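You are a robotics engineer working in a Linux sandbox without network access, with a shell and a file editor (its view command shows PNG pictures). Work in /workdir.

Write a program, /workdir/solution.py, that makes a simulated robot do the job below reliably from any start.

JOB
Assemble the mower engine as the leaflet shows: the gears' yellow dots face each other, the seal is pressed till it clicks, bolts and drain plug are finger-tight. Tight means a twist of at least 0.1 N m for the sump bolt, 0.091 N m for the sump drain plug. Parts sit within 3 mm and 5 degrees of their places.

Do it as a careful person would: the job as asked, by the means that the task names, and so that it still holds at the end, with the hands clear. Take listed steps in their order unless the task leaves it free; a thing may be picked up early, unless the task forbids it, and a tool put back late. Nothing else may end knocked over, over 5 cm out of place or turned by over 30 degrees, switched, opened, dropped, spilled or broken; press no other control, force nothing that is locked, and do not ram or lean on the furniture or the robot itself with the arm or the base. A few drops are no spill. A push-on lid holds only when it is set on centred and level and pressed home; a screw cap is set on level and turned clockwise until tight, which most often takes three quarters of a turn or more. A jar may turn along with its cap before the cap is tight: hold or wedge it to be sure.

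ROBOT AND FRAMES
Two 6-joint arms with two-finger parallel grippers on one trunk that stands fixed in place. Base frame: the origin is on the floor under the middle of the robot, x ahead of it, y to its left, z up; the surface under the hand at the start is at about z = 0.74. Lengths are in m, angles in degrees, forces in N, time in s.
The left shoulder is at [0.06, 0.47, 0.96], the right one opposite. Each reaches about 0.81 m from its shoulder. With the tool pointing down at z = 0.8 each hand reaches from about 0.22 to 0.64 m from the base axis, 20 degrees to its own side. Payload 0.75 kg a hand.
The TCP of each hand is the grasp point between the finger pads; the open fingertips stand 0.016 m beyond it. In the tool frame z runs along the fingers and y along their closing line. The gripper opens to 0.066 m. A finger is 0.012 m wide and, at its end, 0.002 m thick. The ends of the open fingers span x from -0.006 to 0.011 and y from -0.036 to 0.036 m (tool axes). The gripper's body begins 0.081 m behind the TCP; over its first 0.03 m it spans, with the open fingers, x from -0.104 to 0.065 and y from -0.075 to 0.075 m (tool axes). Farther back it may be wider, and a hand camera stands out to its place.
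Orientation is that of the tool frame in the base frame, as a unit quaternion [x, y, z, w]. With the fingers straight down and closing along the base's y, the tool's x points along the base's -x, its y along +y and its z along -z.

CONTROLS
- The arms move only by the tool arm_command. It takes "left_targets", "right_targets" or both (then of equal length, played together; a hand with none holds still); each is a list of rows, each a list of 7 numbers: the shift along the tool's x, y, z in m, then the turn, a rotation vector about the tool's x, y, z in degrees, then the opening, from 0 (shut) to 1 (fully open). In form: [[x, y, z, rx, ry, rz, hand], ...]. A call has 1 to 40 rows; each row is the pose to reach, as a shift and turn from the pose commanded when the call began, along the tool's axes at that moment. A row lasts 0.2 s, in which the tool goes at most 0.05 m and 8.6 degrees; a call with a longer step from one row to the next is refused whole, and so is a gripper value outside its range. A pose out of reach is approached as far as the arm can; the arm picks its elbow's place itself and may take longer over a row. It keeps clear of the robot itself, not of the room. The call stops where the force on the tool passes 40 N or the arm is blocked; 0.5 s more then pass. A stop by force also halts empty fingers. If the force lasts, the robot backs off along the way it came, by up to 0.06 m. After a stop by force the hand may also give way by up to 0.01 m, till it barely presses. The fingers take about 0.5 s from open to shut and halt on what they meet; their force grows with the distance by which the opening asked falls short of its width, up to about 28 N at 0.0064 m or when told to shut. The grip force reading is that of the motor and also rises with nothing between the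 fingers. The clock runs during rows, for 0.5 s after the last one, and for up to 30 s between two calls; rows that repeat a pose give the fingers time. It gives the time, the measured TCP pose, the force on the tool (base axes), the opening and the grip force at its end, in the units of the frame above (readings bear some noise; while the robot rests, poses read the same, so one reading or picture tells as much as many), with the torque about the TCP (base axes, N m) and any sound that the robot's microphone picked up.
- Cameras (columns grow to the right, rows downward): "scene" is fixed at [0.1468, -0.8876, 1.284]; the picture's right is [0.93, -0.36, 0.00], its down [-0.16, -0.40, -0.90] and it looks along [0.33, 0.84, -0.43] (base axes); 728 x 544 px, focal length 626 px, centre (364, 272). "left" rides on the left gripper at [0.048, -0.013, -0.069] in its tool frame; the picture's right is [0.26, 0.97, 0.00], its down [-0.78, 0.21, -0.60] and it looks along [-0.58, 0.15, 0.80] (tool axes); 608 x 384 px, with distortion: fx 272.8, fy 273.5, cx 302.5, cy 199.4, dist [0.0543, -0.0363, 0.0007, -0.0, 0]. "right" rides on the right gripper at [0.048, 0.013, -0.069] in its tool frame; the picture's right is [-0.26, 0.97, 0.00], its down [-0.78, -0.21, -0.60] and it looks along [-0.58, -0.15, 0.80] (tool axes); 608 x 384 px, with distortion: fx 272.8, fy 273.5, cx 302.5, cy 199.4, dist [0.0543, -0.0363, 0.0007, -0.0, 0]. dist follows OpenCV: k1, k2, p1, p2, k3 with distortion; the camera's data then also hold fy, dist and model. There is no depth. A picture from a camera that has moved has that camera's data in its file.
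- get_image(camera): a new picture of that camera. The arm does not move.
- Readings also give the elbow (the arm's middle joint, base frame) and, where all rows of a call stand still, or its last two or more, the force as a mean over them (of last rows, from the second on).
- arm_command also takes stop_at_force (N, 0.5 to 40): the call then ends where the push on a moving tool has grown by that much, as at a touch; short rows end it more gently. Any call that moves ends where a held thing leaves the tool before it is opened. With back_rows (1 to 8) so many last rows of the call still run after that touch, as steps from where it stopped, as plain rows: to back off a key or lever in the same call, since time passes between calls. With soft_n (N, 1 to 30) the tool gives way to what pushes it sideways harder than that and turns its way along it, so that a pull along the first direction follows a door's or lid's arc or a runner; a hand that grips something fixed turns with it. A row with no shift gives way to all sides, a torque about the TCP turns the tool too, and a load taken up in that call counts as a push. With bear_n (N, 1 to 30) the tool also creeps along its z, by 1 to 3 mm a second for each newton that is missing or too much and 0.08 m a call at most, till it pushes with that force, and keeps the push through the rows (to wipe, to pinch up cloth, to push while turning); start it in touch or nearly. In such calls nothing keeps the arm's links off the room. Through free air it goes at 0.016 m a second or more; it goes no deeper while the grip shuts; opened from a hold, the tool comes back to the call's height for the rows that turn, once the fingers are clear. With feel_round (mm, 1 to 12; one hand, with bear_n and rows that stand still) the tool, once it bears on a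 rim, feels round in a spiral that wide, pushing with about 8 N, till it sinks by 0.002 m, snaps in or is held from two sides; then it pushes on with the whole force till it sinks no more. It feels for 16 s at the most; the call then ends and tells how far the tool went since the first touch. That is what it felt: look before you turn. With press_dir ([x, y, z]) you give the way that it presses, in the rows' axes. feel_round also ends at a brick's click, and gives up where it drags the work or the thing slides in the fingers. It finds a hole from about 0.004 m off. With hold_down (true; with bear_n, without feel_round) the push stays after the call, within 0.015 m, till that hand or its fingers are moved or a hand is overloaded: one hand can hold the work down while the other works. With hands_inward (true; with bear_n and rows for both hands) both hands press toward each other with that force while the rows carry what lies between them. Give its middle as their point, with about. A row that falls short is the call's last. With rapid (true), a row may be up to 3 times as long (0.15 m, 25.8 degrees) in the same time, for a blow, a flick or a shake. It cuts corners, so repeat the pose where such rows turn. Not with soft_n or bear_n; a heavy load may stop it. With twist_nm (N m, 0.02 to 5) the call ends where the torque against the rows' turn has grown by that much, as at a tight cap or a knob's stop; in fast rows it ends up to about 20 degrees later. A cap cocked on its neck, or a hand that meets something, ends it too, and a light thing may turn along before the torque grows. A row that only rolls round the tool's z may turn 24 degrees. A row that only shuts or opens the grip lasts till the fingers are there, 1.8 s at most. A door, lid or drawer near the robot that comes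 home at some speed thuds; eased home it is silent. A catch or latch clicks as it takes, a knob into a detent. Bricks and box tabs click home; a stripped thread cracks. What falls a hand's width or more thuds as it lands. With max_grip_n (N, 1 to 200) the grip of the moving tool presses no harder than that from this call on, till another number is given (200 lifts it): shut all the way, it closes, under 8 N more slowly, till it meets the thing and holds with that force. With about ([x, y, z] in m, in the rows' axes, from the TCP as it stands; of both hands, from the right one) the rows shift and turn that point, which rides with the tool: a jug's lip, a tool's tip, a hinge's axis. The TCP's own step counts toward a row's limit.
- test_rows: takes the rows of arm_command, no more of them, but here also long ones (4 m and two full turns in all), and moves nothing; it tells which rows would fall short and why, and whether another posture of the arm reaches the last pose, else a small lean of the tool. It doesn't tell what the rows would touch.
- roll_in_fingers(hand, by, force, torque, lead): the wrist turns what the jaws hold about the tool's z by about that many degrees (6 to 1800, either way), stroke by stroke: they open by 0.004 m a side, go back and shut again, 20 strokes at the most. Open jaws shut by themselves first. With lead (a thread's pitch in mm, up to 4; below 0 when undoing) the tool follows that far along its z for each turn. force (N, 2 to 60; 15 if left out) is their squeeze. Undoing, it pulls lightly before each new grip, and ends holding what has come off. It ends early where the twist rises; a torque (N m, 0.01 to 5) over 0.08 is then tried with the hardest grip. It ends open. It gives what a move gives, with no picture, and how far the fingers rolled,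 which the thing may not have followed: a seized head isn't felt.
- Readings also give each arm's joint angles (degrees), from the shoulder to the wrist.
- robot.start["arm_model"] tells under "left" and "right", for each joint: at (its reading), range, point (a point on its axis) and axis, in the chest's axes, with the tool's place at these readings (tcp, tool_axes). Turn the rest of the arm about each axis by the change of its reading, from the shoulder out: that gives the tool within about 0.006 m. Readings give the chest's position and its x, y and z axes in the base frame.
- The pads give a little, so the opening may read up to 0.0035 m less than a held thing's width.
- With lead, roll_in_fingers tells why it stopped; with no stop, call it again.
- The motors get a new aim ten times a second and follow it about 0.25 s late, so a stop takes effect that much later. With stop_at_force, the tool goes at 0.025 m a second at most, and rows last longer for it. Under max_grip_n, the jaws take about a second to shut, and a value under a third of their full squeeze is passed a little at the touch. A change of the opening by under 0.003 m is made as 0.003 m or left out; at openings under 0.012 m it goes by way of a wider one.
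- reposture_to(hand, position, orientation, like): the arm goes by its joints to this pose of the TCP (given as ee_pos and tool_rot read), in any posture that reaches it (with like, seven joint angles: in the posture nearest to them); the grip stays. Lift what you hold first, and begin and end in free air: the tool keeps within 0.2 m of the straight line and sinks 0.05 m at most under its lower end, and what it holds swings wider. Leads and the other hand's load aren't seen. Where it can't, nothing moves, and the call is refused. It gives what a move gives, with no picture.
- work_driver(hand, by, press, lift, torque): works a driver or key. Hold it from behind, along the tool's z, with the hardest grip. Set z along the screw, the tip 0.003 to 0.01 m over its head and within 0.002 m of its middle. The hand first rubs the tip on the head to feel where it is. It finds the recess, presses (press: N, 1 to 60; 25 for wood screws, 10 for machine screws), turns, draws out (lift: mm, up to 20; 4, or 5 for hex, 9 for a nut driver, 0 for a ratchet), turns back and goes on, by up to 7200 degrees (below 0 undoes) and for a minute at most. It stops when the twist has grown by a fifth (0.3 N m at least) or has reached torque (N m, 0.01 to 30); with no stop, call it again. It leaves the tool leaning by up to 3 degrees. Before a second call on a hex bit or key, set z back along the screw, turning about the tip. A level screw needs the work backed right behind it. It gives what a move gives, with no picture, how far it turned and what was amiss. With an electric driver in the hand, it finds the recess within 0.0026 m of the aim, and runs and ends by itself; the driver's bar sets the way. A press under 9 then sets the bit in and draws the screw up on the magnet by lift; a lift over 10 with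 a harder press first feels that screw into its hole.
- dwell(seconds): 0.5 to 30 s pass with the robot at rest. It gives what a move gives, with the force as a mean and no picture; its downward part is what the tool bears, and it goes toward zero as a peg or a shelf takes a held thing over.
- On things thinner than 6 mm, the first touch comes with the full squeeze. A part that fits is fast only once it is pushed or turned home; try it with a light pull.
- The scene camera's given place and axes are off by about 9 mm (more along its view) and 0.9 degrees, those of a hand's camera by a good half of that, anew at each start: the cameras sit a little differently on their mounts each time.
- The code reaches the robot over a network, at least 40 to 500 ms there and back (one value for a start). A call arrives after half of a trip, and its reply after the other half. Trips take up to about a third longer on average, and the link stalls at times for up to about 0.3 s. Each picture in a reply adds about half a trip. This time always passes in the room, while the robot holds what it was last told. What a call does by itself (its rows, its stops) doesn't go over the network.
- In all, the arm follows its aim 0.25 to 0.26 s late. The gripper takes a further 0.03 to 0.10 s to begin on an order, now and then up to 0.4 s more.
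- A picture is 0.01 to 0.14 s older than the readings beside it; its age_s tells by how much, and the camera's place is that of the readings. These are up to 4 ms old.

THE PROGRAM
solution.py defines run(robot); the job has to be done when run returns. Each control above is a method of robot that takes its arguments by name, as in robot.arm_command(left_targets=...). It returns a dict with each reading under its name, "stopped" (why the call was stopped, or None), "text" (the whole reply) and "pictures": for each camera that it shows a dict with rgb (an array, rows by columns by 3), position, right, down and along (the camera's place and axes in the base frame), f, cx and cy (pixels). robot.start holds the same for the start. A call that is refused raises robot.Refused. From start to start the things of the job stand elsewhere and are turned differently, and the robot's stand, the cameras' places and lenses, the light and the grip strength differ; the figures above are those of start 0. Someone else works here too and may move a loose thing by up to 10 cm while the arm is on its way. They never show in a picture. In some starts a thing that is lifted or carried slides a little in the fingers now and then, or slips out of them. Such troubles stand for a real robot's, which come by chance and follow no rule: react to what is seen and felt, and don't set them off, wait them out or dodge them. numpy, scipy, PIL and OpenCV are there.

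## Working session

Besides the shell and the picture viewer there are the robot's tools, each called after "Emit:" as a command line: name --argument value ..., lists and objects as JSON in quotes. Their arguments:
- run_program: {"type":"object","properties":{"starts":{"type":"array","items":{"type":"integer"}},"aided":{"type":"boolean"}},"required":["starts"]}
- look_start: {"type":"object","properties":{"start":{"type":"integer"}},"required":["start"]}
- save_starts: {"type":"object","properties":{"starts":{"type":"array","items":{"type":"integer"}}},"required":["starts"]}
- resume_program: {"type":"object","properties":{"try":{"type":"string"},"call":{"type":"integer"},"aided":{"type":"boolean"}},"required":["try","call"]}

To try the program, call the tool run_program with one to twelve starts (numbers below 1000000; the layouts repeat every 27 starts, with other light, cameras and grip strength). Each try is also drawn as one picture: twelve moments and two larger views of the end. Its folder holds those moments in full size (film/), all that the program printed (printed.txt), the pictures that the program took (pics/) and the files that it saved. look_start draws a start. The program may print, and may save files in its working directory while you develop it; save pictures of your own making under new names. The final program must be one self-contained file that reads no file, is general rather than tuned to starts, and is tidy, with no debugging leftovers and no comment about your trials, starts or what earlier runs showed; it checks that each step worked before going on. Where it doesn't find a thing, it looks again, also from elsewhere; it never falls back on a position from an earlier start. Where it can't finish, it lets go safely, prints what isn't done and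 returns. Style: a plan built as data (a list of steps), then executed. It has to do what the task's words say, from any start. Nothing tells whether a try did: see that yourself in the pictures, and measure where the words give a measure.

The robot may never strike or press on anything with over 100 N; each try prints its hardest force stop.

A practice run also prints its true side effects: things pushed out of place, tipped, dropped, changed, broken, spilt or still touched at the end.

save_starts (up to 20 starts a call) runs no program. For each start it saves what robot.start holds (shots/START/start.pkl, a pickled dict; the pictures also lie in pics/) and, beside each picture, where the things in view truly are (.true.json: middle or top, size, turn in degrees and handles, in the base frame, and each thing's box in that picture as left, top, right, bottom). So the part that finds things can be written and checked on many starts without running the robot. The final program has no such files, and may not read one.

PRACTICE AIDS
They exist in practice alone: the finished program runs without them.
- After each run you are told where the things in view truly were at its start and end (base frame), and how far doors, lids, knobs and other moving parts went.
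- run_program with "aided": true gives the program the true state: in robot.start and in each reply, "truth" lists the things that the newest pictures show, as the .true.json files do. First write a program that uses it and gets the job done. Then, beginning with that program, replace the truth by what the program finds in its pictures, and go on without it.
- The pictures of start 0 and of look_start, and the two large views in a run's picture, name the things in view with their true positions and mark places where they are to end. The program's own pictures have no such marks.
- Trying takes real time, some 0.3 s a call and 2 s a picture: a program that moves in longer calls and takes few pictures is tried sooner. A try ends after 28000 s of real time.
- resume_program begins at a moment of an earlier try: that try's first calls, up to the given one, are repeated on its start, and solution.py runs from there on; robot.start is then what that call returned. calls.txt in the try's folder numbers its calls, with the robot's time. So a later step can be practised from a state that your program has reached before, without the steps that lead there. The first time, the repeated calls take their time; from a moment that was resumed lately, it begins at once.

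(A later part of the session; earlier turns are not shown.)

```bash
cd /workdir/dev; sed -n 1,330p src/j_shop.py
```

```text
# ---------------------------------------------------------------------------- the work

PAD, TIP = np.array([4, 0, 13]) * MM, np.array([4, 0, 15]) * MM
SEEN, PLAIN, FLUSH = 0.62, 0.85, 2 * MM


def slacks(sideways, height, tilt, spin):
    """Weights for a nudge, from how much is allowed in mm and degrees."""
    return np.diag(1 / np.r_[np.array([sideways, sideways, height]) * MM, np.array([tilt, tilt, spin]) * DEG])


def stroke_for(tool):
    """How far the fingers can roll a hexagon in one go."""
    return (120 if tool[2, 2] < -np.cos(7 * DEG) else 60) * DEG


class Load:
    """A thing in the fingers."""

    def __init__(self, arm, thing, hold, grip):
        self.arm, self.thing, self.hold, self.origin = arm, thing, hold, thing.T
        self.score, self.usual, self.doubtful = 1.2, 1.2, False
        inside = inverse(arm.tool) @ thing.T
        pinched = carry(inside, carry(grip, PAD))
        if not hold.roll:
            inside = turned(inside, righting(inside[:3, 2], unit(inside[:3, 2] * [1, 0, 1])), pinched)
        if thing.kind in THREADED:
            inside = spun(inside, wrap(bearing(inside[1, :2]) - 90 * DEG, 60 * DEG))
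        self.inside = self.at_first = shifted(inside, [0, -pinched[1], 0])

    @property
    def T(self):
        return self.arm.tool @ self.inside

    @property
    def grip(self):
        return inverse(self.inside)

    @property
    def lost(self):
        return self.score < 0.5 or self.arm.width < (0.75 * self.hold.width - 1.5) * MM

    def tool_for(self, T):
        return T @ self.grip

    def tool_to_rest(self, T):
        """The tool's pose for setting it down. If it has swung too far, the bench has to turn it back."""
        return T @ inverse(self.at_first) if self.arm.joints_for(self.tool_for(T)) is None else self.tool_for(T)

    def measure(self, others, doubt=0.93, earlier=None):
        """Looks how the thing lies in the fingers; under this share of its usual score, also whether it has slid or swung."""
        view = self.arm.look()
        views = [view]
        if earlier:
            earlier.T = view.T
            views.append(earlier)
        axes, pinch, own = view.tool[:3, :3], carry(view.tool, PAD), self.T[:3, 2]

        def merit(fit):
            """The farther off a fit is, the better it has to be."""
            moved = norm(self.thing.at(fit[1]).points(50) - self.thing.at(self.T).points(50)).mean()
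            return fit[0] - min(moved / (16 * MM), 0.27)

        def drawn(T):
            thing, lever = self.thing.at(T), T[:3, 3] - pinch
            likely = np.vstack([freedom((0.7, 0.3, 0.7), (2 if thing.kind == 'gasket' else 0.5, 2, 0), axes, lever),
                                np.r_[np.cross(own, lever), own] * DEG])
            thing.T = refine(T, sightings(thing, views, others, 8 * MM), likely, (5, 3, 2, 1.5, 1.5))
            return rate(thing, sightings(thing, views, others), others), thing.T

        (score, T), self.doubtful = drawn(self.T), False
        if score < doubt * self.usual:
            sights = sightings(self.thing.at(self.T), views, others, 25 * MM)
            swings = [axes[:, 1] * a for a in range(-32, 33, 4)]
            if self.thing.kind == 'gasket':
                swings += [axis * a for axis in (own, axes[:, 0]) for a in range(-12, 13, 2)]
            slides = np.array([np.r_[axes @ [x, 0, z], 0, 0, 0] for x in range(-9, 10) for z in range(-10, 11)]) * MM
            guesses = [search([turned(self.T, rot(swing * DEG), pinch)], sights, slides, 1.5 * MM) for swing in swings]
            fits = [drawn(drawn(guess)[1]) for guess, _ in sorted(guesses, key=lambda guess: -guess[1])[:5]]
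            other = max(fits, key=lambda fit: fit[0])  #dev
            note('slid?', score, other[0], gap(self.inside, inverse(view.tool) @ other[1]) / SCALE) if other[0] > score + 0.1 else 0  #dev
            score, T = max([(score, T), *fits], key=merit)
            self.doubtful = any(fit[0] > score + 0.1 for fit in fits)
        note('measure', self.thing.kind, gap(self.inside, inverse(view.tool) @ T) / SCALE, score, self.arm.width / MM, view=view, things=[self.thing.at(T), self.thing.at(self.T)])  #dev
        self.score, self.usual = score, max(score, self.usual)
        if score > 0.5:
            self.inside = inverse(view.tool) @ T
        return view

    def check(self, others):
        before, view = self.inside, self.measure(others)
        if self.thing.kind in SLIM and (self.doubtful or self.score < 0.5 or norm(gap(before, self.inside)[:3]) > 1.5 * MM):
            # What lies behind a slim part may be taken for it, but not in two pictures from different heights.
            self.inside = before
            self.arm.lift(15 * MM)
            self.measure(others, earlier=view)
        if self.lost:
            raise Trouble('the %s is not in the fingers' % self.thing.kind)


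class Shop:
    """The two arms and what is known of the things on the bench."""

    def __init__(self, robot):
        self.robot = robot
        self.arms = [Arm(robot, hand) for hand in ('left', 'right')]
        self.things, self.mounted, self.bench, self.surveys = [], [], None, 0
        self.busy, self.load = None, None

    @property
    def loose(self):
        return [thing for thing in self.things if thing.kind not in FIXTURES and thing not in self.mounted]

    def others(self, without):
        return [thing for thing in self.things if thing is not without]

    def relief(self, without=None):
        """The other things, as the hand has to keep clear of them. It may touch what the thin washer lies on."""
        thin = without and without.kind == 'washer'
        return Relief([other.at(shifted(other.T, -UP * 4 * MM)) if thin and rests_on(without, other) else other
                       for other in self.others(without)])

    def place_of(self, step, height):
        for thing in self.things:
            if thing.kind == 'crankcase':
                return thing.T @ pose(np.r_[step.at, height] * MM, rot_z(step.turn))
        raise Trouble('the crankcase is not to be seen')

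    # ------------------------------------------------------------------------ getting about

    def move(self, arm, goal, opening=None):
        """Brings an arm to these readings by a way that is clear of everything, and sets the fingers once it is up."""
        load, opening = self.load if self.load and self.load.arm is arm else None, arm.opening if opening is None else opening
        relief, points = self.relief(load and load.thing), hand_points(max(arm.width, opening))
        if load:
            points = np.vstack([points, load.thing.at(load.inside).points(400)])

        def room(way):
            return relief.room(np.array([arm.tool_pose(q) for q in way]), points, 0.6, 12 * MM)

        def across(i, j, arch):
            t = np.linspace(0, 1, int(np.abs((up[i] - down[j]) * [3, 3, 2, 1, 1, 0.7]).sum() / (5 * DEG)) + 3)[:, None]
            return up[i] + (down[j] - up[i]) * t - np.sin(np.pi * t) * SHOULDER * arch * 5 * DEG

        if arm is not self.busy:
            # A stop of the other arm may have reset this one's commanded pose.
            self.busy, arm.sure = arm, False
        arm.resume()
        if load and arm.strained:
            self.draw_in()
        up, down = arm.ladder(arm.q), arm.ladder(goal)
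        rungs = [range(room(ladder).argmax(), len(ladder), 2) for ladder in (up, down)]
        best = -1.0, None
        for choice in sorted(itertools.product(*rungs, (0, 1, 2, 4)), key=lambda c: c[0] + c[1] + 2.5 * c[2]):
            best = max(best, (room(across(*choice)).min(), choice))
            if best[0] > 11 * MM:
                break
        note('move', arm.hand, best) if best[0] < 11 * MM else 0  #dev
        if best[0] < 2 * MM:
            raise Trouble('there is no clear way for the %s arm' % arm.hand)
        i, j, _ = best[1]
        rising, over, sinking = (arm.paced(way, pace) if len(way) > 1 else []
                                 for way, pace in ((up[:i + 1], 0.55), (across(*best[1]), 1.0), (down[j::-1], 0.55)))
        onward = over + sinking + [goal]
        for path, fingers in [(rising, arm.opening), (onward, opening)] if rising and opening > arm.opening else [(rising + onward, opening)]:
            if not arm.follow(path, opening=fingers):
                raise Trouble('the %s arm was stopped on its way' % arm.hand)

    def draw_in(self):
        """Hauls the load toward the shoulder, high enough to pass over what is in the way."""
        arm, relief = self.load.arm, self.relief(self.load.thing)
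        inward, points = unit((arm.chain.shoulder - arm.tool[:3, 3]) * [1, 1, 0]), self.load.thing.at(self.load.inside).points()
        for rise in np.arange(30, 150, 10) * MM:
            way = np.array([shifted(arm.tool, UP * rise + inward * step * MM) for step in range(-10, 120, 10)])
            if relief.room(way, points, 0.6, 12 * MM).min() > 11 * MM:
                break
        arm.haul(shifted(arm.tool, UP * rise))

    def travel(self, arm, T, opening=None):
        """Brings a tool to a pose, with the other arm out of the way."""
        goal = arm.joints_for(T)
        if goal is None:
            raise Trouble('the %s arm does not reach' % arm.hand)
        self.park([other for other in self.arms if other is not arm])
        self.move(arm, goal, opening)

    def stand_over(self, point, tip, opening, rise, without=None, rolling=False, shunned=()):
        """Brings a point of a hand over a point, as upright as it reaches; returns the arm and its pose down there."""
        relief, options = self.relief(without), []
        stances = [(0, turn) for turn in range(-150, 151, 15)] + list(itertools.product(range(2, 33, 2), (0, -15, 15, -30, 30)))
        for arm, (slant, turn) in itertools.product(self.arms, np.array(stances) * DEG):
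            axes = tool_axes(bearing(point - arm.chain.shoulder) + turn, slant)
            # Slanting fingers dip as they roll.
            tool = pose(point + UP * rolling * np.sin(slant) * 10 * MM, axes) @ pose(-tip)
            sweep = np.array([spun(tool, side * stroke_for(tool) / 2) for side in ((-1, 0, 1) if rolling else (0,))])
            cost = awkwardness(arm, sweep, rise, relief, opening).max() + slant / (4 * DEG) + abs(turn) / (90 * DEG)
            cost += sum(12 * np.exp(-norm(carry(tool, arm.mount[:3, 3]) - view.eye) / (60 * MM)) for view in shunned)
            options.append((cost + 0.5 * (arm is not self.busy), arm, tool))
        cost, arm, tool = cheapest(options)
        note('stand', arm.hand, cost, float(np.arccos(-tool[2, 2]) / DEG))  #dev
        if not np.isfinite(cost):
            raise Trouble('no hand reaches the engine')
        self.travel(arm, shifted(tool, UP * rise), opening)
        return arm, tool

    def park(self, arms):
        for arm in sorted(arms, key=lambda arm: -arm.side * arm.tool[1, 3]):
            if np.abs(arm.q - station(arm, *PARK))[:5].max() > 5 * DEG:
                self.move(arm, station(arm, *PARK))

    # ------------------------------------------------------------------------ looking

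    def survey(self):
        """Pictures of the whole bench from both hands, each time from other places."""
        aside = np.array([3, 0, 0, 0, 0, 12]) * DEG * (0, 1, -1, 2, -2)[self.surveys % 5]
        views, self.surveys = [], self.surveys + 1
        self.park(self.arms)
        for arm in self.arms:
            for place in SURVEY:
                self.move(arm, np.clip(station(arm, *place) + aside, Chain.LOW, Chain.HIGH), OPEN)
                views.append(arm.look())
            self.park([arm])
        return views

    def get_ready(self):
        views = self.survey()
        while calibrate(self.arms, views) < 20:
            if self.surveys == 3:
                raise Trouble('the grain of the bench does not show')
            views += self.survey()
        for arm in self.arms:
            find_fingertips(arm, views)
        self.things, self.bench = find_all(views, EVERYTHING, [])
        keep(self, views)  #dev

    def take_stock(self):
        """Looks the bench over again, and seeks the things that are not where they were."""
        views = self.survey()
        for thing in self.loose:
            seen = fit(thing, views, self.things)
            note('stock', thing.kind, thing.middle, seen.score) if seen.score < 0.9 else 0  #dev
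            if seen.score > 0.8:
                thing.T = seen.T
            else:
                self.things.remove(thing)
        missing = Counter(EVERYTHING) - Counter(thing.kind for thing in self.things)
        found = find_all(views, list(missing.elements()), self.things, self.bench)[0]
        note('found', *[(t.kind, t.middle / MM, float(lean(t.T) / DEG), t.score) for t in found])  #dev
        self.things += found
        keep(self, views)  #dev

    def recognise(self, arm, thing):
        """Looks whether a thing is still about where it was, and notes more exactly where."""
        view = arm.look()
        seen = fit(thing, [view], self.things, 3 * MM, respin=False)
        if seen.score < 0.85:
            other = fit(thing, [view], self.things, 12 * MM)
            seen = other if other.score > seen.score + 0.1 else seen
        note('recognise', thing.kind, gap(thing.T, seen.T) / SCALE, seen.score, view=view, things=[seen])  #dev
        if seen.score > SEEN:
            thing.T = seen.T
        elif visible(thing.points(60), view, self.others(thing)).mean() > 0.3:
            raise Trouble('the %s is not where it was' % thing.kind)

    def gauge(self, step, thing):
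        """Looks how high a part stands over its seat; from elsewhere too, if that is not plain to see."""
        seat, others, views = self.place_of(step, step.seat), self.others(thing), []
        there = thing.at(spun(seat, bearing((inverse(seat) @ thing.T)[:, 0])))
        ahead = np.array([-0.6, 0, 0.8]) * max(65 * MM, 1.3 * thing.radius)
        for attempt in range(3):
            if attempt or step.kind in BROAD:
                self.stand_over(there.middle, ahead, OPEN, 0.0, shunned=views)
            views.append(self.busy.look())
            highest = step.mouths[0] if attempt == 2 else step.release
            seen = fit_on_axis(there, views, others, max(highest - step.seat, 24) * MM)
            proud = (carry(seen.T, feet(step.kind))[:, 2] - seat[2, 3]).max()
            note('gauge', thing.kind, gap(seat, seen.T) / SCALE, proud / MM, seen.score, view=views[-1], things=[seen])  #dev
            if seen.score > PLAIN and (attempt or not FLUSH < proud < 2 * FLUSH):
                break
        if seen.score < (0.8 if step.kind in BROAD else SEEN):
            self.mounted.remove(thing)
            raise Trouble('the %s does not show in its place' % step.kind)
        thing.T = seen.T
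        return proud

    # ------------------------------------------------------------------------ handling

    def close_on(self, thing, pick):
        """From right above, goes down to a thing and grips it."""
        arm, tool = pick.arm, thing.T @ pick.grip
        near = shifted(tool, UP * np.clip(thing.points()[:, 2].max() - carry(tool, PAD)[2] + 5 * MM, 8 * MM, 22 * MM))
        arm.glide(near)
        arm.settle(near, carry(near, PAD), slacks(1, 1.5, 1.5, 1.5), 5)
        if pick.hold.floor < 0:
            # A thin thing may need the fingertips right on the bench, but they must not drag there.
            arm.poise(tool, carry(tool, PAD), slacks(0.8, 1.2, 1, 1))
            arm.dip(arm.tool[2, 3] - tool[2, 3] + 0.7 * MM)
            note('touch', gap(arm.tool, tool) / SCALE, arm.force)  #dev
            arm.relax()
        else:
            arm.glide(tool, 0.03)
            arm.settle(tool, carry(tool, PAD), slacks(1, 0.7, 1.5, 1.5), 6)
        note('at grip', gap(arm.tool, tool) / SCALE)  #dev
        if norm(carry(arm.tool, PAD) - carry(tool, PAD)) > 4 * MM:
            raise Trouble('the %s hand does not get down to the %s' % (arm.hand, thing.kind))
        self.recognise(arm, thing)
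        if norm(carry(thing.T @ pick.grip, PAD) - carry(tool, PAD)) > 4 * MM:
            raise Trouble('the %s has moved under the fingers' % thing.kind)
        if thing.kind in GENTLE:
            arm.pinch(GENTLE[thing.kind])
        else:
            arm.grip(0.0)
        arm.burden = BURDENS.get(thing.kind, 0.0)
        self.load = Load(arm, thing, pick.hold, squared(pick.grip, pick.hold))
        note('shut', arm.width / MM, arm.reply[arm.hand + '_finger_force'], gap(inverse(pick.grip), self.load.inside) / SCALE)  #dev

    def take(self, thing, pick):
        arm, relief = pick.arm, self.relief(thing)
        widths = np.minimum(pick.hold.across * MM + np.array([12, 9, 6]) * MM, OPEN)
        _, opening = cheapest((awkwardness(arm, thing.T @ pick.grip[None], HOVER, relief, w)[0] - w / (8 * MM), w) for w in widths)
        self.travel(arm, shifted(thing.T @ pick.grip, UP * HOVER), opening)
        self.recognise(arm, thing)
        self.close_on(thing, pick)
        if arm.strained:
            self.draw_in()
        else:
            arm.lift(HOVER)
        self.load.check(self.others(thing))
```

```bash
cd /workdir/dev; sed -n 331,644p src/j_shop.py
```

```text
    def let_go(self, rise):
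        load, arm = self.load, self.load.arm
        arm.relax()
        load.thing.T, self.load, arm.burden = load.T, None, 0.0
        arm.grip(min(max(load.hold.across * MM, arm.width) + 5 * MM, OPEN))
        arm.lift(rise)

    def put_down(self, T):
        load, arm = self.load, self.load.arm
        self.travel(arm, shifted(load.tool_to_rest(T), UP * HOVER))
        load.measure(self.others(load.thing))
        tool = load.tool_to_rest(T)
        arm.glide(shifted(tool, UP * 6 * MM))
        arm.settle(shifted(tool, UP * 6 * MM), T[:3, 3], slacks(1.5, 2, 1, 3), 3)
        arm.glide(shifted(tool, UP * -1 * MM), 0.02, free=False)
        note('down', gap(load.T, T) / SCALE)  #dev
        self.let_go(HOVER)
        load.thing.T = pose([*load.thing.T[:2, 3], T[2, 3]], T[:3, :3])

    def lay_aside(self):
        """Sets the load down on a free place, or else where it came from."""
        load = self.load
        spot = None if load.thing.kind in BROAD else Routes(self, step_of(load.thing), load.thing).stopover(load.arm, load.grip, load.hold)[1]
        self.put_down(load.origin if spot is None else spot)

    def easiest(self, thing):
        return easy_picks(self.arms, thing, self.relief(thing))[0]

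    def shift(self, thing):
        """Moves a thing to a free place."""
        pick = self.easiest(thing)
        if not np.isfinite(pick.cost):
            raise Trouble('no hand gets at the %s' % thing.kind)
        self.take(thing, pick)
        self.lay_aside()
        self.recognise(self.busy, thing)

    def uncover(self, thing):
        """Lays aside what lies on a thing."""
        for other in self.loose:
            if rests_on(other, thing):
                self.shift(other)

    def bring(self, routes, detour):
        """Carries the load over its place and returns its pose for letting go; or sets it down for a better grip."""
        load, arm = self.load, self.load.arm
        for _ in range(4):
            grip = load.grip
            cost, goal = routes.seating(arm, grip, load.hold)
            onward, spot = routes.stopover(arm, grip, load.hold) if cost > routes.least + detour else (np.inf, None)
            if onward + detour < cost:
                self.put_down(spot)
                return self.recognise(arm, load.thing)
            if not np.isfinite(cost):
                break
            self.travel(arm, shifted(load.tool_for(goal), UP * routes.rise))
            load.check(self.others(load.thing))
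            if norm(gap(grip, load.grip)[3:]) < 3 * DEG:
                return goal
        raise Trouble('the %s lies badly in the fingers' % load.thing.kind)

    def fetch(self, step):
        """Brings a part for this step over its place; returns its pose for letting go."""
        parts = [thing for thing in self.loose if thing.kind == step.kind]
        for thing in parts:
            self.uncover(thing)
        for detour in DETOUR * np.array([1, 4, 8, 100]):
            options = [Routes(self, step, thing) for thing in parts]
            pick, routes = min(((routes.best_pick(detour), routes) for routes in options), key=lambda option: option[0].cost)
            note('pick', step.kind, pick.arm.hand, pick.cost, pick.hold, float(np.arccos(-(routes.thing.T @ pick.grip)[2, 2]) / DEG))  #dev
            if not np.isfinite(pick.cost):
                break
            self.take(routes.thing, pick)
            goal, parts = self.bring(routes, detour), [routes.thing]
            if goal is not None:
                return goal
        raise Trouble('no hand can bring the %s to its place' % step.kind)

    # ------------------------------------------------------------------------ fitting

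    def mount(self, step):
        if all(thing.kind != step.kind for thing in self.loose):
            # What is nowhere on the bench may be in its place.
            self.things.append(Thing(step.kind, self.place_of(step, step.seat)))
            return self.mounted.append(self.things[-1])
        goal = self.fetch(step)
        Insertion(self, step, goal).run()
        self.mounted.append(self.load.thing)
        self.let_go(max(HOVER, clearance(step, step.release)))

    def screw(self, step, thing, proud):
        """Turns a hexagon clockwise, stroke by stroke, till the wrist twice in a row feels it tight."""
        hold, seat, tip = HOLDS[step.kind][0], self.place_of(step, step.seat), np.array([0, 0, 11 * MM])
        opening = (hold.across + 7) * MM
        arm, home = self.stand_over(carry(seat, UP * (hold.floor + 5.5) * MM), tip, opening, HOVER + proud, thing, True)
        stroke = stroke_for(home)
        arm.glide(spun(shifted(home, UP * (proud + 14 * MM)), -stroke / 2))
        tight = 0
        for count in range(int(10 * 360 * DEG / stroke)):
            tool = spun(shifted(home, UP * max(proud - THREAD * count * stroke / (360 * DEG), 0)), -stroke / 2)
            if count == 0 or not arm.sure:
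                arm.glide(tool, 0.03)
            arm.settle(tool, carry(tool, tip), slacks(1.6, 1.5, 4, 4), 3)
            before = arm.q[5]  #dev
            tight = 0 if arm.roll(stroke, 0.0, twist_nm=0.15) else tight + 1
            gripped = 0.75 * hold.width < arm.width / MM < hold.across + 1
            note('stroke', count, (arm.q[5] - before) / DEG, arm.width / MM, gap(arm.tool, tool)[:3] / MM, arm.force) if tight or not gripped or count % 8 == 0 else 0  #dev
            if tight:
                arm.grip(opening)
            else:
                arm.roll(-stroke, opening)
            if tight == 2 or not gripped:
                break
        arm.glide(shifted(home, UP * HOVER))
        if tight < 2 or not gripped:
            raise Trouble('the %s does not get tight' % step.kind)

    def touch(self, point, proud, opening, rise, thing):
        """Sets the fingertips on a thing that is so much higher than a point; returns the arm and its pose at the point."""
        arm, tool = self.stand_over(point, TIP, opening, rise, thing)
        # Of slanting fingertips only one corner bears.
        tool = tool @ pose([-5 * MM * np.tanh(np.arccos(min(-tool[2, 2], 1)) / (3 * DEG)), 0, 0])
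        arm.settle(shifted(tool, UP * rise), point + UP * rise, slacks(1, 2, 1, 3), 4)
        arm.poise(shifted(tool, UP * proud), point + UP * proud, slacks(0.7, 1.5, 1, 3), 6 * MM)
        arm.dip(arm.tool[2, 3] - tool[2, 3] - proud + 2 * MM)
        note('touched', gap(tool, arm.tool) / SCALE, arm.force)  #dev
        return arm, tool

    def press(self, step, thing, proud):
        """Presses a part home with the fingertips."""
        top = carry(self.place_of(step, step.seat), UP * thing.shape.high[2])
        rise = max(HOVER, proud + 14 * MM, clearance(step, step.seat + thing.shape.high[2] / MM))
        arm, home = self.touch(top, max(proud, 0), PRESSING[step.kind] * MM, rise, thing)
        arm.shove(shifted(home, -UP * 3 * MM), 32 if step.kind == 'seal' else 26 if step.finish else 14)
        if step.finish and arm.tool[2, 3] > home[2, 3] + 2.5 * MM:
            # A part that is cocked comes free as it is turned to and fro under the fingers.
            for turn in np.array([25, -25, 0]) * DEG:
                arm.bear(turned(shifted(home, UP * (arm.tool[2, 3] - home[2, 3])), rot(home[:3, 2] * turn), carry(arm.tool, TIP)), -UP * 12)
                note('twisted', gap(home, arm.tool) / SCALE, arm.force)  #dev
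            arm.mishaps.append(home)
        note('pressed', gap(home, arm.tool) / SCALE, arm.force)  #dev
        arm.relax()
        arm.glide(shifted(home, UP * rise))

    def coax(self, step, thing, proud):
        """Slides the gasket about under a fingertip, till an eye that rests on its dowel drops over it."""
        eyes, pins = (carry(T, feet(step.kind)) for T in (thing.T, self.place_of(step, step.seat)))
        k = max((0, 1), key=lambda k: (eyes[k, 2] > pins[k, 2] + proud / 2, -norm((eyes[k] - pins[k])[:2])))
        arm, tool = self.touch(eyes[k] + unit(eyes[1 - k] - eyes[k]) * 8.5 * MM + UP * thing.shape.high[2], 0.0, 0.0, HOVER, thing)
        way = (pins[k] - eyes[k]) * [1, 1, 0] - UP * 4 * MM
        ring = [way + level(turn) * min(0.6 + turn / 5, 2.5) * MM for turn in np.arange(0, 15, 0.6)]
        arm.follow(arm.readings([shifted(tool, by) for by in [way * t - UP * 4 * MM * (1 - t) for t in eased(8)] + ring]), free=False)
        note('coaxed', k, way / MM, gap(tool, arm.tool) / SCALE, arm.force)  #dev
        arm.glide(shifted(tool, way + UP * HOVER))

    def secure(self, step, thing):
        """Finishes a part that has been set in; says whether it is home, or has to be set in anew."""
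        flush = FLUSH * (2.25 if step.kind == 'seal' else 1.75 if step.kind in (*THREADED, 'gasket') else 1.25)
        proud, remedy = self.gauge(step, thing), step.finish or REMEDIES.get(step.kind)

        def silent():
            return step.kind == 'seal' and not any(arm.clicks for arm in self.arms)

        for count in range(5 if step.kind == 'gasket' else 2):
            if remedy and (proud > flush or silent() or (step.finish and not count)):
                getattr(self, remedy)(step, thing, proud)
                proud = self.gauge(step, thing)
        seat = self.place_of(step, step.seat)
        spin = bearing((inverse(seat) @ thing.T)[:, 0])
        if proud < flush and not silent() and (abs(spin) < 3 * DEG or step.kind not in KEYED):
            thing.T = spun(seat, spin)
            return True
        if step.finish:
            raise Trouble('the %s does not go home' % step.kind)
        return False

    # ------------------------------------------------------------------------ the job

    def free_hands(self):
        """Sets down what a hand may still hold; returns the load that it has lost."""
        if self.load:
            self.load.measure(self.others(self.load.thing))
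            if self.load.arm.width > 2 * MM and not (self.load.lost and self.load.thing.kind in GENTLE):
                self.lay_aside()
        lost, self.load = self.load, None
        for arm in self.arms:
            arm.burden = 0.0
        return lost

    def carry_out(self, number, step):
        troubled = False
        for arm in self.arms:
            arm.clicks, arm.mishaps = 0, []
        for _ in range(ATTEMPTS):
            try:
                lost = self.free_hands()
                if lost and norm((lost.T - self.place_of(step, 0))[:2, 3]) < 15 * MM:
                    # It may have dropped into its place.
                    lost.thing.T = lost.T
                    self.mounted.append(lost.thing)
                if len(self.mounted) == number:
                    if troubled:
                        self.take_stock()
                    self.mount(step)
                if self.secure(step, self.mounted[number]):
                    return
                note('AGAIN')  #dev
                self.mounted.pop()
                troubled = False
            except Trouble as trouble:
                note('TROUBLE', trouble)  #dev
                print('Trouble: %s.' % trouble)
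                self.busy.mishaps.append(self.busy.tool)
                troubled = True
        raise Trouble('the %s could not be fitted' % step.kind)


class Insertion:
    """Leads the load down its axis to the pose for letting go."""

    def __init__(self, shop, step, goal):
        self.load, self.arm, self.others = shop.load, shop.load.arm, shop.others(shop.load.thing)
        self.step, self.goal, self.feet = step, goal, feet(step.kind)
        self.slack = slacks(0.5, 1.2, *((0.5, 0.25) if step.kind in BROAD else (1, 1 if step.kind in KEYED else 4)))

    def part_at(self, height):
        return shifted(self.goal, UP * (height - self.step.release) * MM)

    def tool_at(self, height):
        return self.load.tool_for(self.part_at(height))

    @property
    def height(self):
        return (carry(self.load.T, self.feet)[:, 2].max() - self.goal[2, 3]) / MM + self.step.release

    @property
    def astray(self):
        return norm((carry(self.load.T, self.feet) - carry(self.goal, self.feet))[:, :2]).max()

    def lower(self, mouth, aside):
        """Aims at a mouth, or so much beside it, and dips the part in."""
        part = spun(shifted(self.part_at(mouth), aside), aside[0] / (60 * MM) * (mouth == DOWEL_END))
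        self.arm.poise(self.load.tool_for(part), carry(part, self.feet.mean(0)), self.slack)
        note('over mouth', gap(self.load.T, part) / SCALE)  #dev
        self.arm.dip((self.height - max(mouth - 8, self.step.release - 2.5)) * MM)
        note('dipped', self.height - mouth, gap(self.load.T, self.part_at(self.height)) / SCALE, self.arm.force)  #dev

    def enters(self, mouth, attempt):
        """Tries a mouth, each time a little elsewhere; says whether the part is in it."""
        arm, step = self.arm, self.step
        if attempt:
            arm.glide(shifted(arm.tool, UP * max(mouth + 5 - self.height, 1) * MM), 0.03)
            if step.kind in SLIM:
                self.load.check(self.others)
        if self.height > mouth + 2 or attempt:
            self.lower(mouth, level(attempt * 137.5 * DEG) * np.sqrt(max(attempt - 1, 0)) * 0.6 * MM)
        inside = max(mouth - 4, step.release + 2)
        if step.kind not in SLIM:
            arm.shove(self.tool_at(inside - 0.5), step.force)
            self.load.measure(self.others)
            return self.height < inside and self.astray < 6 * MM
        # Pushed hard against the rim, a slim part would keel over in the fingers.
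        for depth, force in ((0.2 * (1 - attempt), 8), (1.5, step.force)):
            if self.height < mouth - depth:
                arm.shove(self.tool_at(inside - 0.5), min(force, step.force), 2.5 * MM)
        return self.height < inside and self.astray < 4 * MM and (step.kind != 'plug' or self.caught())

    def caught(self):
        """The plug has nothing to guide it, so it gets its first turn here; then it has to withstand a light pull."""
        arm, part = self.arm, self.part_at(self.height - 2.5)
        arm.follow(arm.readings([self.load.tool_for(spun(part, -FIRST_TURN * t)) for t in eased(10)]), free=False)
        before = self.height
        arm.glide(shifted(arm.tool, UP * 6 * MM), 0.02, free=False)
        note('pulled', self.height - before, self.arm.force)  #dev
        return self.height < before + 2

    def run(self):
        arm, step = self.arm, self.step
        if step.kind == 'gasket':
            # It would buckle if it were pushed or pulled on its dowels in the grip.
            arm.glide(self.tool_at(step.mouths[0] + 8))
            self.load.check(self.others)
            return self.lower(step.mouths[0], np.zeros(3))
        for mouth in step.mouths:
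            if not any(self.enters(mouth, attempt) or self.load.lost for attempt in range(10)):
                raise Trouble('the %s does not go in' % step.kind)
            if self.load.lost:
                return
        if self.height > step.release + 1.5 and step.kind != 'plug':
            arm.glide(self.tool_at(step.release - 3 * (step.release == step.seat)), 0.03, free=False)
            if step.release > CRANK_STEP:
                arm.settle(self.tool_at(step.release), self.goal[:3, 3], self.slack, 4)
            arm.shove(self.tool_at(step.release + 1.5), step.force)
        if step.kind == 'dowel':
            # It keeps the lean that it is left with.
            arm.settle(self.tool_at(self.height), carry(self.tool_at(self.height), PAD), slacks(0.6, 3, 3, 5), 4)
        note('seated', self.height - step.release, gap(self.load.T, self.part_at(self.height)) / SCALE, arm.force)  #dev


def run(robot):
    shop, done = Shop(robot), 0
    try:
        shop.get_ready()
        for number, step in enumerate(PLAN):
            shop.carry_out(number, step)
            done += 1
    except (Trouble, robot.Refused) as trouble:
        print('Stopped, as %s. Not done: %s.' % (trouble, ', '.join(step.kind for step in PLAN[done:])))
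    for tidy in (shop.free_hands, lambda: shop.park(shop.arms)):
        try:
            tidy()
        except (Trouble, robot.Refused) as trouble:
            print('The hands may not be clear, as %s.' % trouble)
```

```bash
cd /workdir/dev; cat src/h_room.py src/d_survey.py; cat lib.py; cat t_rake.py; cat sol.sh build.py
```

```text
# ---------------------------------------------------------------------------- room for the hand

def section(x0, x1, y0, y1, z, step, filled=False):
    """Points round a rectangle across the tool, or all over it; in millimetres."""
    xs, ys = (np.linspace(a, b, int((b - a) / step) + 2) for a, b in ((x0, x1), (y0, y1)))
    return [(x, y, z) for x in xs for y in ys if filled or x in (x0, x1) or y in (y0, y1)]


FINGER_DEPTHS, FINGER_SIDES = (-15.5, 45, 81), ((-1.5, -23, -27), (9.5, 21, 21), (0, 5.5, 8), (2.3, 28, 28))
FINGER_SKIN = np.vstack([section(*(np.interp(-z, FINGER_DEPTHS, side) for side in FINGER_SIDES), z, 3 + (15.5 - z) / 8)
                         for z in (15.5, 12.5, 9, 5, 0, -6, -13, -21, -30, -40, -51, -63, -75)]) * MM
BODY_SKIN = np.vstack([section(*sides, filled=True) for sides in (
    (-20, 20, -78, 78, -76.5, 10), (-38, 32, -78, 78, -92, 14), (40, 58, -28, 28, -76.5, 10), (67, 67, -28, 28, -88, 10),
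    (-106, -60, -28, 28, -97, 14), (-122, -122, -28, 28, -126, 14))] + [section(-48, 48, -48, 48, z, 24) for z in (-140, -170, -200, -230)]) * MM
# The robot's own body reaches to this x, up to this height.
TRUNK, TRUNK_TOP = 0.168, 0.97


def hand_points(width):
    """Points on the hand at this opening, in the tool's frame."""
    finger = FINGER_SKIN + [0, width / 2, 0]
    return np.vstack([finger, finger * [1, -1, 1], BODY_SKIN])


class Relief:
    """The heights of the things on the bench, grown sideways by several margins."""

    CORNER, SIZE, MARGINS = np.array([0.1, -0.8]), (900, 1600), np.array([0, 1, 2, 3, 5, 8, 12])

    def __init__(self, things):
        heights = np.zeros(self.SIZE, np.float32)
        heights[:round((TRUNK - self.CORNER[0]) / MM) - 6] = TRUNK_TOP
        for thing in things:
            points = carry(thing.T, thing.shape.cloud)
            np.maximum.at(heights, self.cells(points), points[:, 2].astype(np.float32))
        heights = cv2.morphologyEx(heights, cv2.MORPH_CLOSE, np.ones((3, 3)))
        self.maps = np.dstack([cv2.dilate(heights, cv2.getStructuringElement(cv2.MORPH_ELLIPSE, (2 * m + 1,) * 2))
                               for m in self.MARGINS])

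    def cells(self, points):
        return tuple(np.clip((points[..., k] - self.CORNER[k]) / MM + 0.5, 0, self.SIZE[k] - 1).astype(int) for k in (0, 1))

    def room(self, poses, points, upright, floor):
        """For each pose of these points, how near they come to a thing; room above one counts upright times."""
        placed = (points @ np.swapaxes(poses[..., :3, :3], -1, -2) + poses[..., None, :3, 3]).astype(np.float32)
        over = np.maximum(placed[..., 2:] - self.maps[self.cells(placed)], 0)
        room = np.hypot(self.MARGINS.astype(np.float32) * MM, upright * over).min((-1, -2))
        return np.where(placed[..., 2].min(-1) > BENCH + floor, np.minimum(room, 12 * MM), 0)

    def free_spots(self, bench, radius):
        """Places in the middle of the bench that are open for this radius, the most open first."""
        free = np.zeros(self.SIZE, np.uint8)
        cv2.fillConvexPoly(free, cv2.convexHull(np.int32(self.cells(bench)[::-1]).T.copy()), 1)
        places = np.array(list(itertools.product(np.arange(0.26, 0.62 + radius, 0.01), np.arange(-0.4 - 2 * radius, 0.4 + 2 * radius, 0.01))))
        room = cv2.distanceTransform(free * (self.maps[..., 0] == 0), cv2.DIST_L2, 5)[self.cells(places)] * MM
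        spots = []
        for i in np.argsort(-room)[:(room > radius).sum()]:
            if all(norm(places[i] - spot) > 35 * MM for spot in spots):
                spots.append(places[i])
        return spots


# ---------------------------------------------------------------------------- grips

# How a kind is held: the width between the fingers, how far down its axis the fingertips go and its greatest
# width across the fingers' way (mm), and the tool's pitches to that axis. A kind's first hold seats it. The others,
# at a cost, only move it on the bench: the tool may be rolled, and the thing lie askew till the fingers shut.
Hold = namedtuple('Hold', 'width floor across pitches cost roll askew', defaults=(range(0, 41, 10), 0, 0, 0))
ANY_PITCH = range(0, 141, 10)
HOLDS = {
    'timing gear': [Hold(38, 4, 42)], 'camshaft': [Hold(14, 54, 14, range(0, 71, 10))], 'governor gear': [Hold(43, 1.5, 47)],
    'sleeve': [Hold(12, 9.5, 12, ANY_PITCH)], 'washer': [Hold(35, -0.5, 36)], 'bearing': [Hold(42, 3, 44)],
    'dowel': [Hold(10, 9.5, 10, ANY_PITCH), Hold(10, 12, 10, ANY_PITCH, 1)], 'gasket': [Hold(17.5, -1.5, 19)], 'cover': [Hold(45, 27, 46, range(0, 46, 5))],
    'plug': [Hold(16, 11.2, 18.5, ANY_PITCH)], 'seal': [Hold(35.8, 2.5, 36)], 'pulley': [Hold(52, 8, 54)],
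    'bolt': [Hold(13, 40.3, 15, ANY_PITCH), Hold(49, 19.5, 50, (82, 90, 98), 3, 90),
             *(Hold(8, floor, 8 + abs(askew) / 3.5, range(30, 141, 6), (30 - floor) / 8 + (askew / 25) ** 2, 0, askew)
               for floor in (19, 13, 7, 1) for askew in (0, 18, -18, 35, -35, 50, -50))],
}
BURDENS = {'camshaft': 0.45, 'cover': 0.45}
# A firm grip buckles the gasket and squashes the seal: the fingers shut on them only to this width.
GENTLE = {'gasket': 17 * MM, 'seal': 32 * MM}
# How far apart (mm) the fingertips stand on a part to press it down.
PRESSING = {'timing gear': 27, 'sleeve': 0, 'washer': 27, 'bearing': 27, 'dowel': 0, 'cover': 39, 'seal': 27, 'pulley': 22}
REMEDIES = {'gasket': 'coax', **dict.fromkeys(PRESSING, 'press')}


def awkwardness(arm, tools, rise, relief=None, width=OPEN, burden=0.0):
    """The cost of each of these tool poses, to be come down to from this much higher with the fingers so wide."""
    cost = np.full(len(tools), np.inf)
    slant, skew = np.arccos(np.clip(-tools[:, 2, 2], -1, 1)), np.abs(tools[:, 2, 1])
    some = np.flatnonzero((slant < 56 * DEG) & (skew < 0.7))
    low, high = arm.rough_joints(tools[some]), arm.rough_joints(pose(UP * rise) @ tools[some])
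    leeway = np.minimum(arm.chain.leeway(low), arm.chain.leeway(high))
    strain = np.maximum(arm.chain.strain(low, tools[some], burden) - arm.STRENGTH + 0.1, 0)
    off_trunk = (tools[some, 0, :3] @ BODY_SKIN.T).min(1) + tools[some, 0, 3] - TRUNK
    cost[some] = np.where((leeway > 1.5 * DEG) & (np.abs(low - high).max(-1) < 60 * DEG) & (off_trunk > 0),
                          (np.maximum(15 * DEG - leeway, 0) / (7 * DEG)) ** 2 + 3 * strain + 4 * np.exp(-off_trunk / (8 * MM)), np.inf)
    if relief:
        some = np.isfinite(cost)
        room = relief.room(tools[some], hand_points(width), 3.0, -1.6 * MM - 5 * MM * skew[some])
        cost[some] += np.where(room > 0.5 * MM, 12 * np.exp(-room / (1.5 * MM)) + (12 * MM - room) / (30 * MM), np.inf)
    for mishap in arm.mishaps:
        cost += 5 * np.exp(-norm(tools[:, :3, 3] - mishap[:3, 3]) / (100 * MM) - ((tools - mishap)[:, :3, :3] ** 2).sum((1, 2)))
    # The wrist is softest against a slant across the arm.
    sideways = np.cross(unit((tools[:, :3, 3] - arm.chain.shoulder) * [1, 1, 0]), tools[:, :3, 2])[:, 2]
    return cost + (slant / (25 * DEG)) ** 2 + (skew / 0.2) ** 2 + (sideways / 0.4) ** 2


def grip_sites(kind):
    """Where and facing which way the fingers may take a kind. The cover swings unless its boss is held by two of its twelve flats."""
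    if kind != 'gasket':
        step = 30 if kind == 'cover' else 6 if kind in THREADED else 10
        return np.array([pose(rotation=rot_z(heading * DEG)) for heading in range(0, 360, step)])
    band, eyes = Shape(1).line(belt(WALL, 0), 0, 1, 0).edges, np.array(DOWELS_AT + BOLTS_AT)
    band = band[norm(band[:, None, :2] - eyes).argmin(0)]
    return np.array([pose((np.r_[eye, 0] + 0.7 * outward) * MM, rot_z(bearing(along * way)))
                     for eye, along, outward in zip(eyes, band[:, 3:6], band[:, 6:]) for way in (1, -1)])


def fouls(kind, hold, grip):
    """Whether the shutting fingers would meet a wider piece of the thing than the one that they are to hold."""
    x, y, z = (carry(inverse(squared(grip, hold)), SHAPES[kind].cloud) / MM).T
    back, front, inner = (np.interp(-z, FINGER_DEPTHS, side) for side in FINGER_SIDES[:3])
    between = (x > back - 2.5) & (x < front + 2.5) & (z < 17)
    return sum((side * y - inner).max(initial=0, where=between) for side in (1, -1)) > hold.width + 2


@functools.cache
def grips(kind, hold):
    """The tool's poses in the frame of a thing that it holds so, by pitch and site."""
    sites, table = grip_sites(kind), []
    for pitch in np.union1d(hold.pitches, np.negative(hold.pitches)) * DEG:
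        axes = tool_axes(0, pitch)
        pad = np.array([4, 0, 15 - (3 - 5 * abs(np.cos(pitch)) if hold.cost else 4 * abs(np.sin(pitch)))])
        if hold.floor < 0:
            # Only the lower corner of a slanting fingertip gets at the edge of a thin thing.
            pad = pad - [3.5 * np.sign(np.round(axes[2, 0], 3)), 0, 0]
        lowest = ((np.array([(-1, 0, 15), (9, 0, 15), (-4, 0, 7), (10.5, 0, 7)]) - pad) @ axes[2]).min()
        table.append(sites @ pose(UP * (hold.floor - lowest) * MM, axes @ rot_z((hold.roll + hold.askew) * DEG)) @ pose(-pad * MM))
    return np.array([row for row in table if not (hold.cost and fouls(kind, hold, row[0]))])


def squared(grip, hold):
    """What becomes of a grip once the fingers have shut."""
    return turned(grip, rot(grip[:3, 2] * -hold.askew * DEG), carry(grip, [4 * MM, 0, 0]))


def drawbacks(kind, hold, grips):
    """The cost of grips that slant on a thin thing, take the gasket elsewhere than at a dowel's eye,
    take a hexagon by its corners, or hide a bolt's shank behind its head."""
    if hold.floor < 0:
        elsewhere = norm(grips[..., :2, 3] - feet(kind)[0, :2]) > 20 * MM
        return 12 * (1 + grips[..., 2, 2]) + 15.0 * elsewhere
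    if kind not in THREADED or hold.cost:
        return 0.0
    off_flats = wrap(np.arctan2(grips[..., 1, 0], grips[..., 0, 0]), 60 * DEG) / (30 * DEG)
    end_on = np.abs(grips[..., 2, :3] @ unit(np.array([44, 0, -82]))) > np.cos(27 * DEG)
    return 2.0 * off_flats ** 2 if kind == 'plug' else 0.5 * off_flats ** 2 + 5.0 * end_on


def grip_costs(arm, kind, hold, T, rise, relief=None, spare=3 * MM):
    table = grips(kind, hold)
    costs = awkwardness(arm, T @ table.reshape(-1, 4, 4), rise, relief, hold.across * MM + 2 * spare, BURDENS.get(kind, 0))
    return costs.reshape(table.shape[:2]) + hold.cost + drawbacks(kind, hold, table)


# ---------------------------------------------------------------------------- survey

# Where the right hand looks from (x, y, z, heading, pitch); the left one mirrors it.
SURVEY = [(0.31, -0.48, 0.97, -160, -35), (0.58, -0.60, 0.99, -170, -35), (0.56, -0.34, 1.00, -60, -15),
          (0.37, 0.00, 0.94, -80, -20), (0.32, -0.29, 0.93, -60, -35), (0.31, -0.17, 0.95, 10, -25),
          (0.57, -0.18, 0.99, 60, 20), (0.60, -0.55, 0.99, 90, -15), (0.60, -0.46, 0.99, 130, -15),
          (0.51, -0.61, 0.98, 110, -15), (0.32, -0.59, 0.93, 30, -35), (0.31, -0.49, 0.94, 90, -35),
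          (0.58, -0.30, 0.97, 180, -35), (0.57, -0.11, 0.95, 180, -35), (0.59, -0.16, 0.99, 170, -35),
          (0.50, -0.01, 0.95, 180, -35), (0.43, -0.03, 0.97, 170, -35)]
PARK = (0.33, -0.52, 1.03, 0, 0)


def station(arm, x, y, z, heading, pitch):
    return arm.chain.backward(pose([x, y * arm.side, z], tool_axes(heading * arm.side * DEG, pitch * DEG)))
"""dev loader: execs the src parts into this module"""
import glob as _g, os as _os, sys, pickle, time
for _f in sorted(_g.glob('/workdir/dev/src/*.py')):
    exec(compile(open(_f).read(), _f, 'exec'))
np.set_printoptions(precision=2, suppress=True, linewidth=220)
sys.path.insert(0, '/workdir/dev')
from mont import mont
class FakeRobot:
    def __init__(s, start): s.start = start
def dump_views(views, arms, name, **more):
    out = []
    for v in views:
        d = dict(v.__dict__); d['arm'] = v.arm.hand; out.append({k: x for k, x in d.items() if not k.startswith('_')})
    pickle.dump(dict(views=out, arms={a.hand: dict(errors=a.errors, mount=a.mount, **({'tips': a.tips, 'wood': a.wood})) for a in arms}, **more), open(name, 'wb'))
def load_views(name):
    D = pickle.load(open(name, 'rb'))
    R = FakeRobot(pickle.load(open('/workdir/shots/0/start.pkl', 'rb')))
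    A = {h: Arm(R, h) for h in ('left', 'right')}
    for h, a in A.items(): a.__dict__.update(D['arms'][h])
    V = []
    for d in D['views']:
        v = View.__new__(View); v.__dict__.update(d); v.arm = A[d['arm']]; V.append(v)
    for a in A.values():
        if a.wood is None and any(v.arm is a for v in V): a.wood = wood_colour([v for v in V if v.arm is a])
    return A, V, D
def overlay(v, things, p, half, n=300, gamma=.7, others=()):
    """crop around p with the things' visible edges drawn"""
    uv0=v.project(np.array(p,float));r=half/((p-v.eye)@v.T[:3,2])*v.focal[0];k=n/(2*r)
    M=np.array([[k,0,n/2-k*uv0[0]],[0,k,n/2-k*uv0[1]]]);im=cv2.warpAffine(v.rgb,M,(n,n),flags=cv2.INTER_CUBIC)
    im=(255*(im/255)**gamma).astype(np.uint8)
    for t in things:
        s=Sighting(t,v,[o for o in list(things)+list(others) if o is not t],0)
        for u in v.project(carry(t.T,s.points))@M[:,:2].T+M[:,2]:
            if abs(u).max()<5000: cv2.circle(im,tuple(int(x) for x in np.round(u*8)),6,(255,0,255),-1,cv2.LINE_AA,3)
    return im

NAMES={'timing gear':'timing gear','camshaft':'camshaft','governor gear':'governor gear','governor sleeve':'sleeve','thrust washer':'washer','ball bearing':'bearing','dowel pin':'dowel','sump gasket':'gasket','sump cover':'cover','drive pulley':'pulley','oil seal':'seal','sump drain plug':'plug','sump bolt':'bolt'}
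def all_truth(n):
    import json
    out=[]
    for f in _g.glob('/workdir/shots/%d/pics/*.true.json'%(n%27)):
        t=json.load(open(f))
        for e in (t if isinstance(t,list) else t['things']):
            if e['name'] in NAMES and not any(o['name']==e['name'] and norm(np.subtract(o['centre'],e['centre']))<.004 for o in out): out.append(e)
    return out

def report(kind,count,F): pass
def load_shop(n,robot=None):
    A,V,D=load_views(f'/workdir/data/s{n}.pkl');K,bench=pickle.load(open(f'/workdir/data/k{n}.pkl','rb'))
    S=Shop(robot or A['left'].robot)
    for a in S.arms: a.__dict__.update(D['arms'][a.hand]); a.wood=A[a.hand].wood
    S.things=[facing_robot(Thing(*k)) if k[0]=='leaflet' else Thing(*k) for k in K if not(n==2 and k[0]=='gasket stand')];S.bench=bench
    return S
SCALE=np.repeat([MM,DEG],3)
LOG=dict(calls=0,t=0,n=0,robot=None)
def fmt(a):
    if isinstance(a,(float,np.floating)): return '%.2f'%a
    if isinstance(a,np.ndarray): return '['+' '.join('%.1f'%x for x in a.ravel())+']'
    if isinstance(a,Hold): return 'H(%g,%g,%g)'%(a.floor,a.roll,a.askew)
    if isinstance(a,tuple): return '('+' '.join(map(fmt,a))+')'
    return str(a)
def note(*a,view=None,things=()):
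    tag=''
    if view is not None:
        LOG['n']+=1;tag=' #%d'%LOG['n'];_os.makedirs('v',exist_ok=True)
        d={k:x for k,x in view.__dict__.items() if k not in('hidden',)};d['arm']=view.arm.hand;d['wood']=view.arm.wood
        pickle.dump((d,[(t.kind,t.T) for t in things],a[0]),open('v/%d.pkl'%LOG['n'],'wb'))
    open('log.txt','a').write('%4d %5.0f '%(LOG['calls'],LOG['t'])+' '.join(map(fmt,a))+tag+'\n')
class Spy:
    """counts calls, logs stops and sounds"""
    def __init__(s,robot): s.r=robot;s.start=robot.start;s.Refused=robot.Refused;LOG['robot']=s;s.truth=None
    def __getattr__(s,name):
        def call(**k):
            try: r=getattr(s.r,name)(**k)
            except s.Refused as e: note('REFUSED',name,str(e)[:200]);raise
            LOG['calls']+=1;LOG['t']=r.get('t',LOG['t']);s.truth=r.get('truth') or s.truth
            for key in r:
                if (key=='stopped' or key not in s.start and 'mean' not in key and key!='truth') and r[key] and 'torque grew' not in str(r[key]) and 'allow a turn' not in key and 'stopped in' not in key and 'so far' not in key: note(key.upper(),r[key])
            open('texts.txt','a').write('--- %d %s\n%s\n'%(LOG['calls'],name,r['text'] if name!='get_image' else ''))
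            return r
        return call
class _A: pass
def load_note(run,n):
    d,th,tag=pickle.load(open(_g.glob('/workdir/runs/%s/v/%d.pkl'%(run,n))[0],'rb'));v=View.__new__(View);v.__dict__.update(d);v.arm=_A();v.arm.wood=d['wood'];v.arm.hand=d['arm']
    v.hide([carry(v.tool,c) for c in finger_corners(v.width)]);return v,[Thing(*t) for t in th],tag
def start_number(): return int(_os.getcwd().split('start')[-1])
def save_state(S,name):
    keys=('errors','tips','wood','mount','aim','sure','opening','leads','q','width')
    pickle.dump(dict(arms=[{k:getattr(a,k) for k in keys} for a in S.arms],things=[(t.kind,t.T,S.mounted.index(t)+1 if t in S.mounted else 0) for t in S.things],bench=S.bench,calls=LOG['calls'],surveys=S.surveys),open(name,'wb'))
def load_state(name,robot):
    D=pickle.load(open(name,'rb'));S=Shop(FakeRobot(pickle.load(open('/workdir/shots/0/start.pkl','rb'))));S.robot=robot;S.bench=D['bench'];LOG['calls']=D['calls'];S.surveys=D.get('surveys',1)
    for a,d in zip(S.arms,D['arms']): a.__dict__.update(d);a.robot=robot
    S.busy=None
    for k,T,m in sorted(D['things'],key=lambda e:e[2]):
        S.things.append(Thing(k,T))
        if m: S.mounted.append(S.things[-1])
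    return S
def keep(S,views):
    dump_views(views,S.arms,'survey%d.pkl'%S.surveys)
    pickle.dump(([(k.kind,k.T,k.score) for k in S.things],S.bench),open('known%d.pkl'%S.surveys,'wb'))
T0=time.time()
def true_note(S,i):
    p=S.mounted[-1].middle;E=[e for e in LOG['robot'].truth or [] if NAMES.get(e['name'])==PLAN[i].kind and norm(np.subtract(e['centre'],p))<.03]
    for e in E: note('true',PLAN[i].kind,'z %.1f'%(e['centre'][2]/MM-p[2]/MM),'yaw',e['yaw'],'tilt',e['tilt'],'engine %.1f'%(bearing(S.place_of(PLAN[0],0)[:,0])/DEG))
def drive(robot,state=None,steps=range(17)):
    """dev driver: from a saved state (resume), the saved survey of this start, or a new survey"""
    import traceback
    n=start_number();fails=0
    if state: S=load_state('/workdir/runs/%s.pkl'%state,Spy(robot))
    elif _os.path.exists('/workdir/data/k%d.pkl'%n):
        S=load_shop(n,Spy(robot));S.surveys=1
        for a in S.arms: a.resume(); a.follow(a.paced(np.linspace(a.q,station(a,*PARK),20),1.)+[station(a,*PARK)])
    else:
        S=Shop(Spy(robot));S.get_ready();note('ready',len(S.things),*[(t.kind,t.score) for t in S.things if t.score<.85])
    for i in steps:
        note('=====',i,PLAN[i].kind,'real %d cpu %d'%(time.time()-T0,time.process_time()));save_state(S,'s%d.pkl'%i)
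        try: S.carry_out(len(S.mounted),PLAN[i]);true_note(S,i)
        except Exception as e:
            note('FAIL',e if isinstance(e,Trouble) else traceback.format_exc()[-700:]);print('failed',i,PLAN[i].kind,e);fails+=1
            if fails>2 or i==9: return S
            try: S.free_hands()
            except Trouble: return S
    note('===== end');save_state(S,'s%d.pkl'%(i+1));S.park(S.arms);return S
def trace(a):
    open('trace.txt','a').write(' '.join('%.5f'%x for x in np.r_[LOG['calls'],a.side,a.q,a.aim,a.force,a.reply[a.hand+'_wrist_torque'],a.burden])+'\n')
from lib import *
def state(n,upto):
    S=load_shop(n)
    for st in PLAN[:upto]:
        c=[t for t in S.loose if t.kind==st.kind]
        if c: c[0].T=S.place_of(st,st.seat);S.mounted.append(c[0])
    return S
if __name__=='__main__':
  for n in map(int,sys.argv[1:]):
    out=[];t0=time.time()
    for i in (0,1,2,3,4,5,6,8):
        S=state(n,i)
        for t in S.loose:
            if (t.kind==PLAN[i].kind and i<8) or (i==8 and t.kind not in BROAD):
                if any(rests_on(o,t) for o in S.loose): continue
                c=S.easiest(t).cost;c2=c
                if i==8: c2=easy_picks(S.arms,t,Relief(S.others(t)+[Thing(s.kind,S.place_of(s,s.seat)) for s in PLAN[9:14]]))[0].cost
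                if max(c,c2)>8.5: out.append('%s(%.2f,%.2f) %.0f/%.0f'%(t.kind[:4],*t.middle[:2],c,c2))
    print('L%d'%(n%27),n,' '.join(out),flush=True)
#!/bin/bash
# sol.sh 'python body of run'
cat > /workdir/solution.py <<X
import sys; sys.path.insert(0,'/workdir/dev')
import os; os.environ['OMP_NUM_THREADS']=os.environ['OPENBLAS_NUM_THREADS']='1'
from lib import *
def run(robot):
    $1
X
"""concatenates src/*.py into /workdir/solution.py without the dev lines"""
import glob,re,py_compile
text=''.join(open(f).read() for f in sorted(glob.glob('/workdir/dev/src/*.py')))
lines=[l for l in text.split('\n') if not l.rstrip().endswith('#dev')]
open('/workdir/solution.py','w').write('\n'.join(lines))
py_compile.compile('/workdir/solution.py',cfile='/tmp/sol.pyc',doraise=True)
print(len(lines),'lines; longest',max(map(len,lines)))
```

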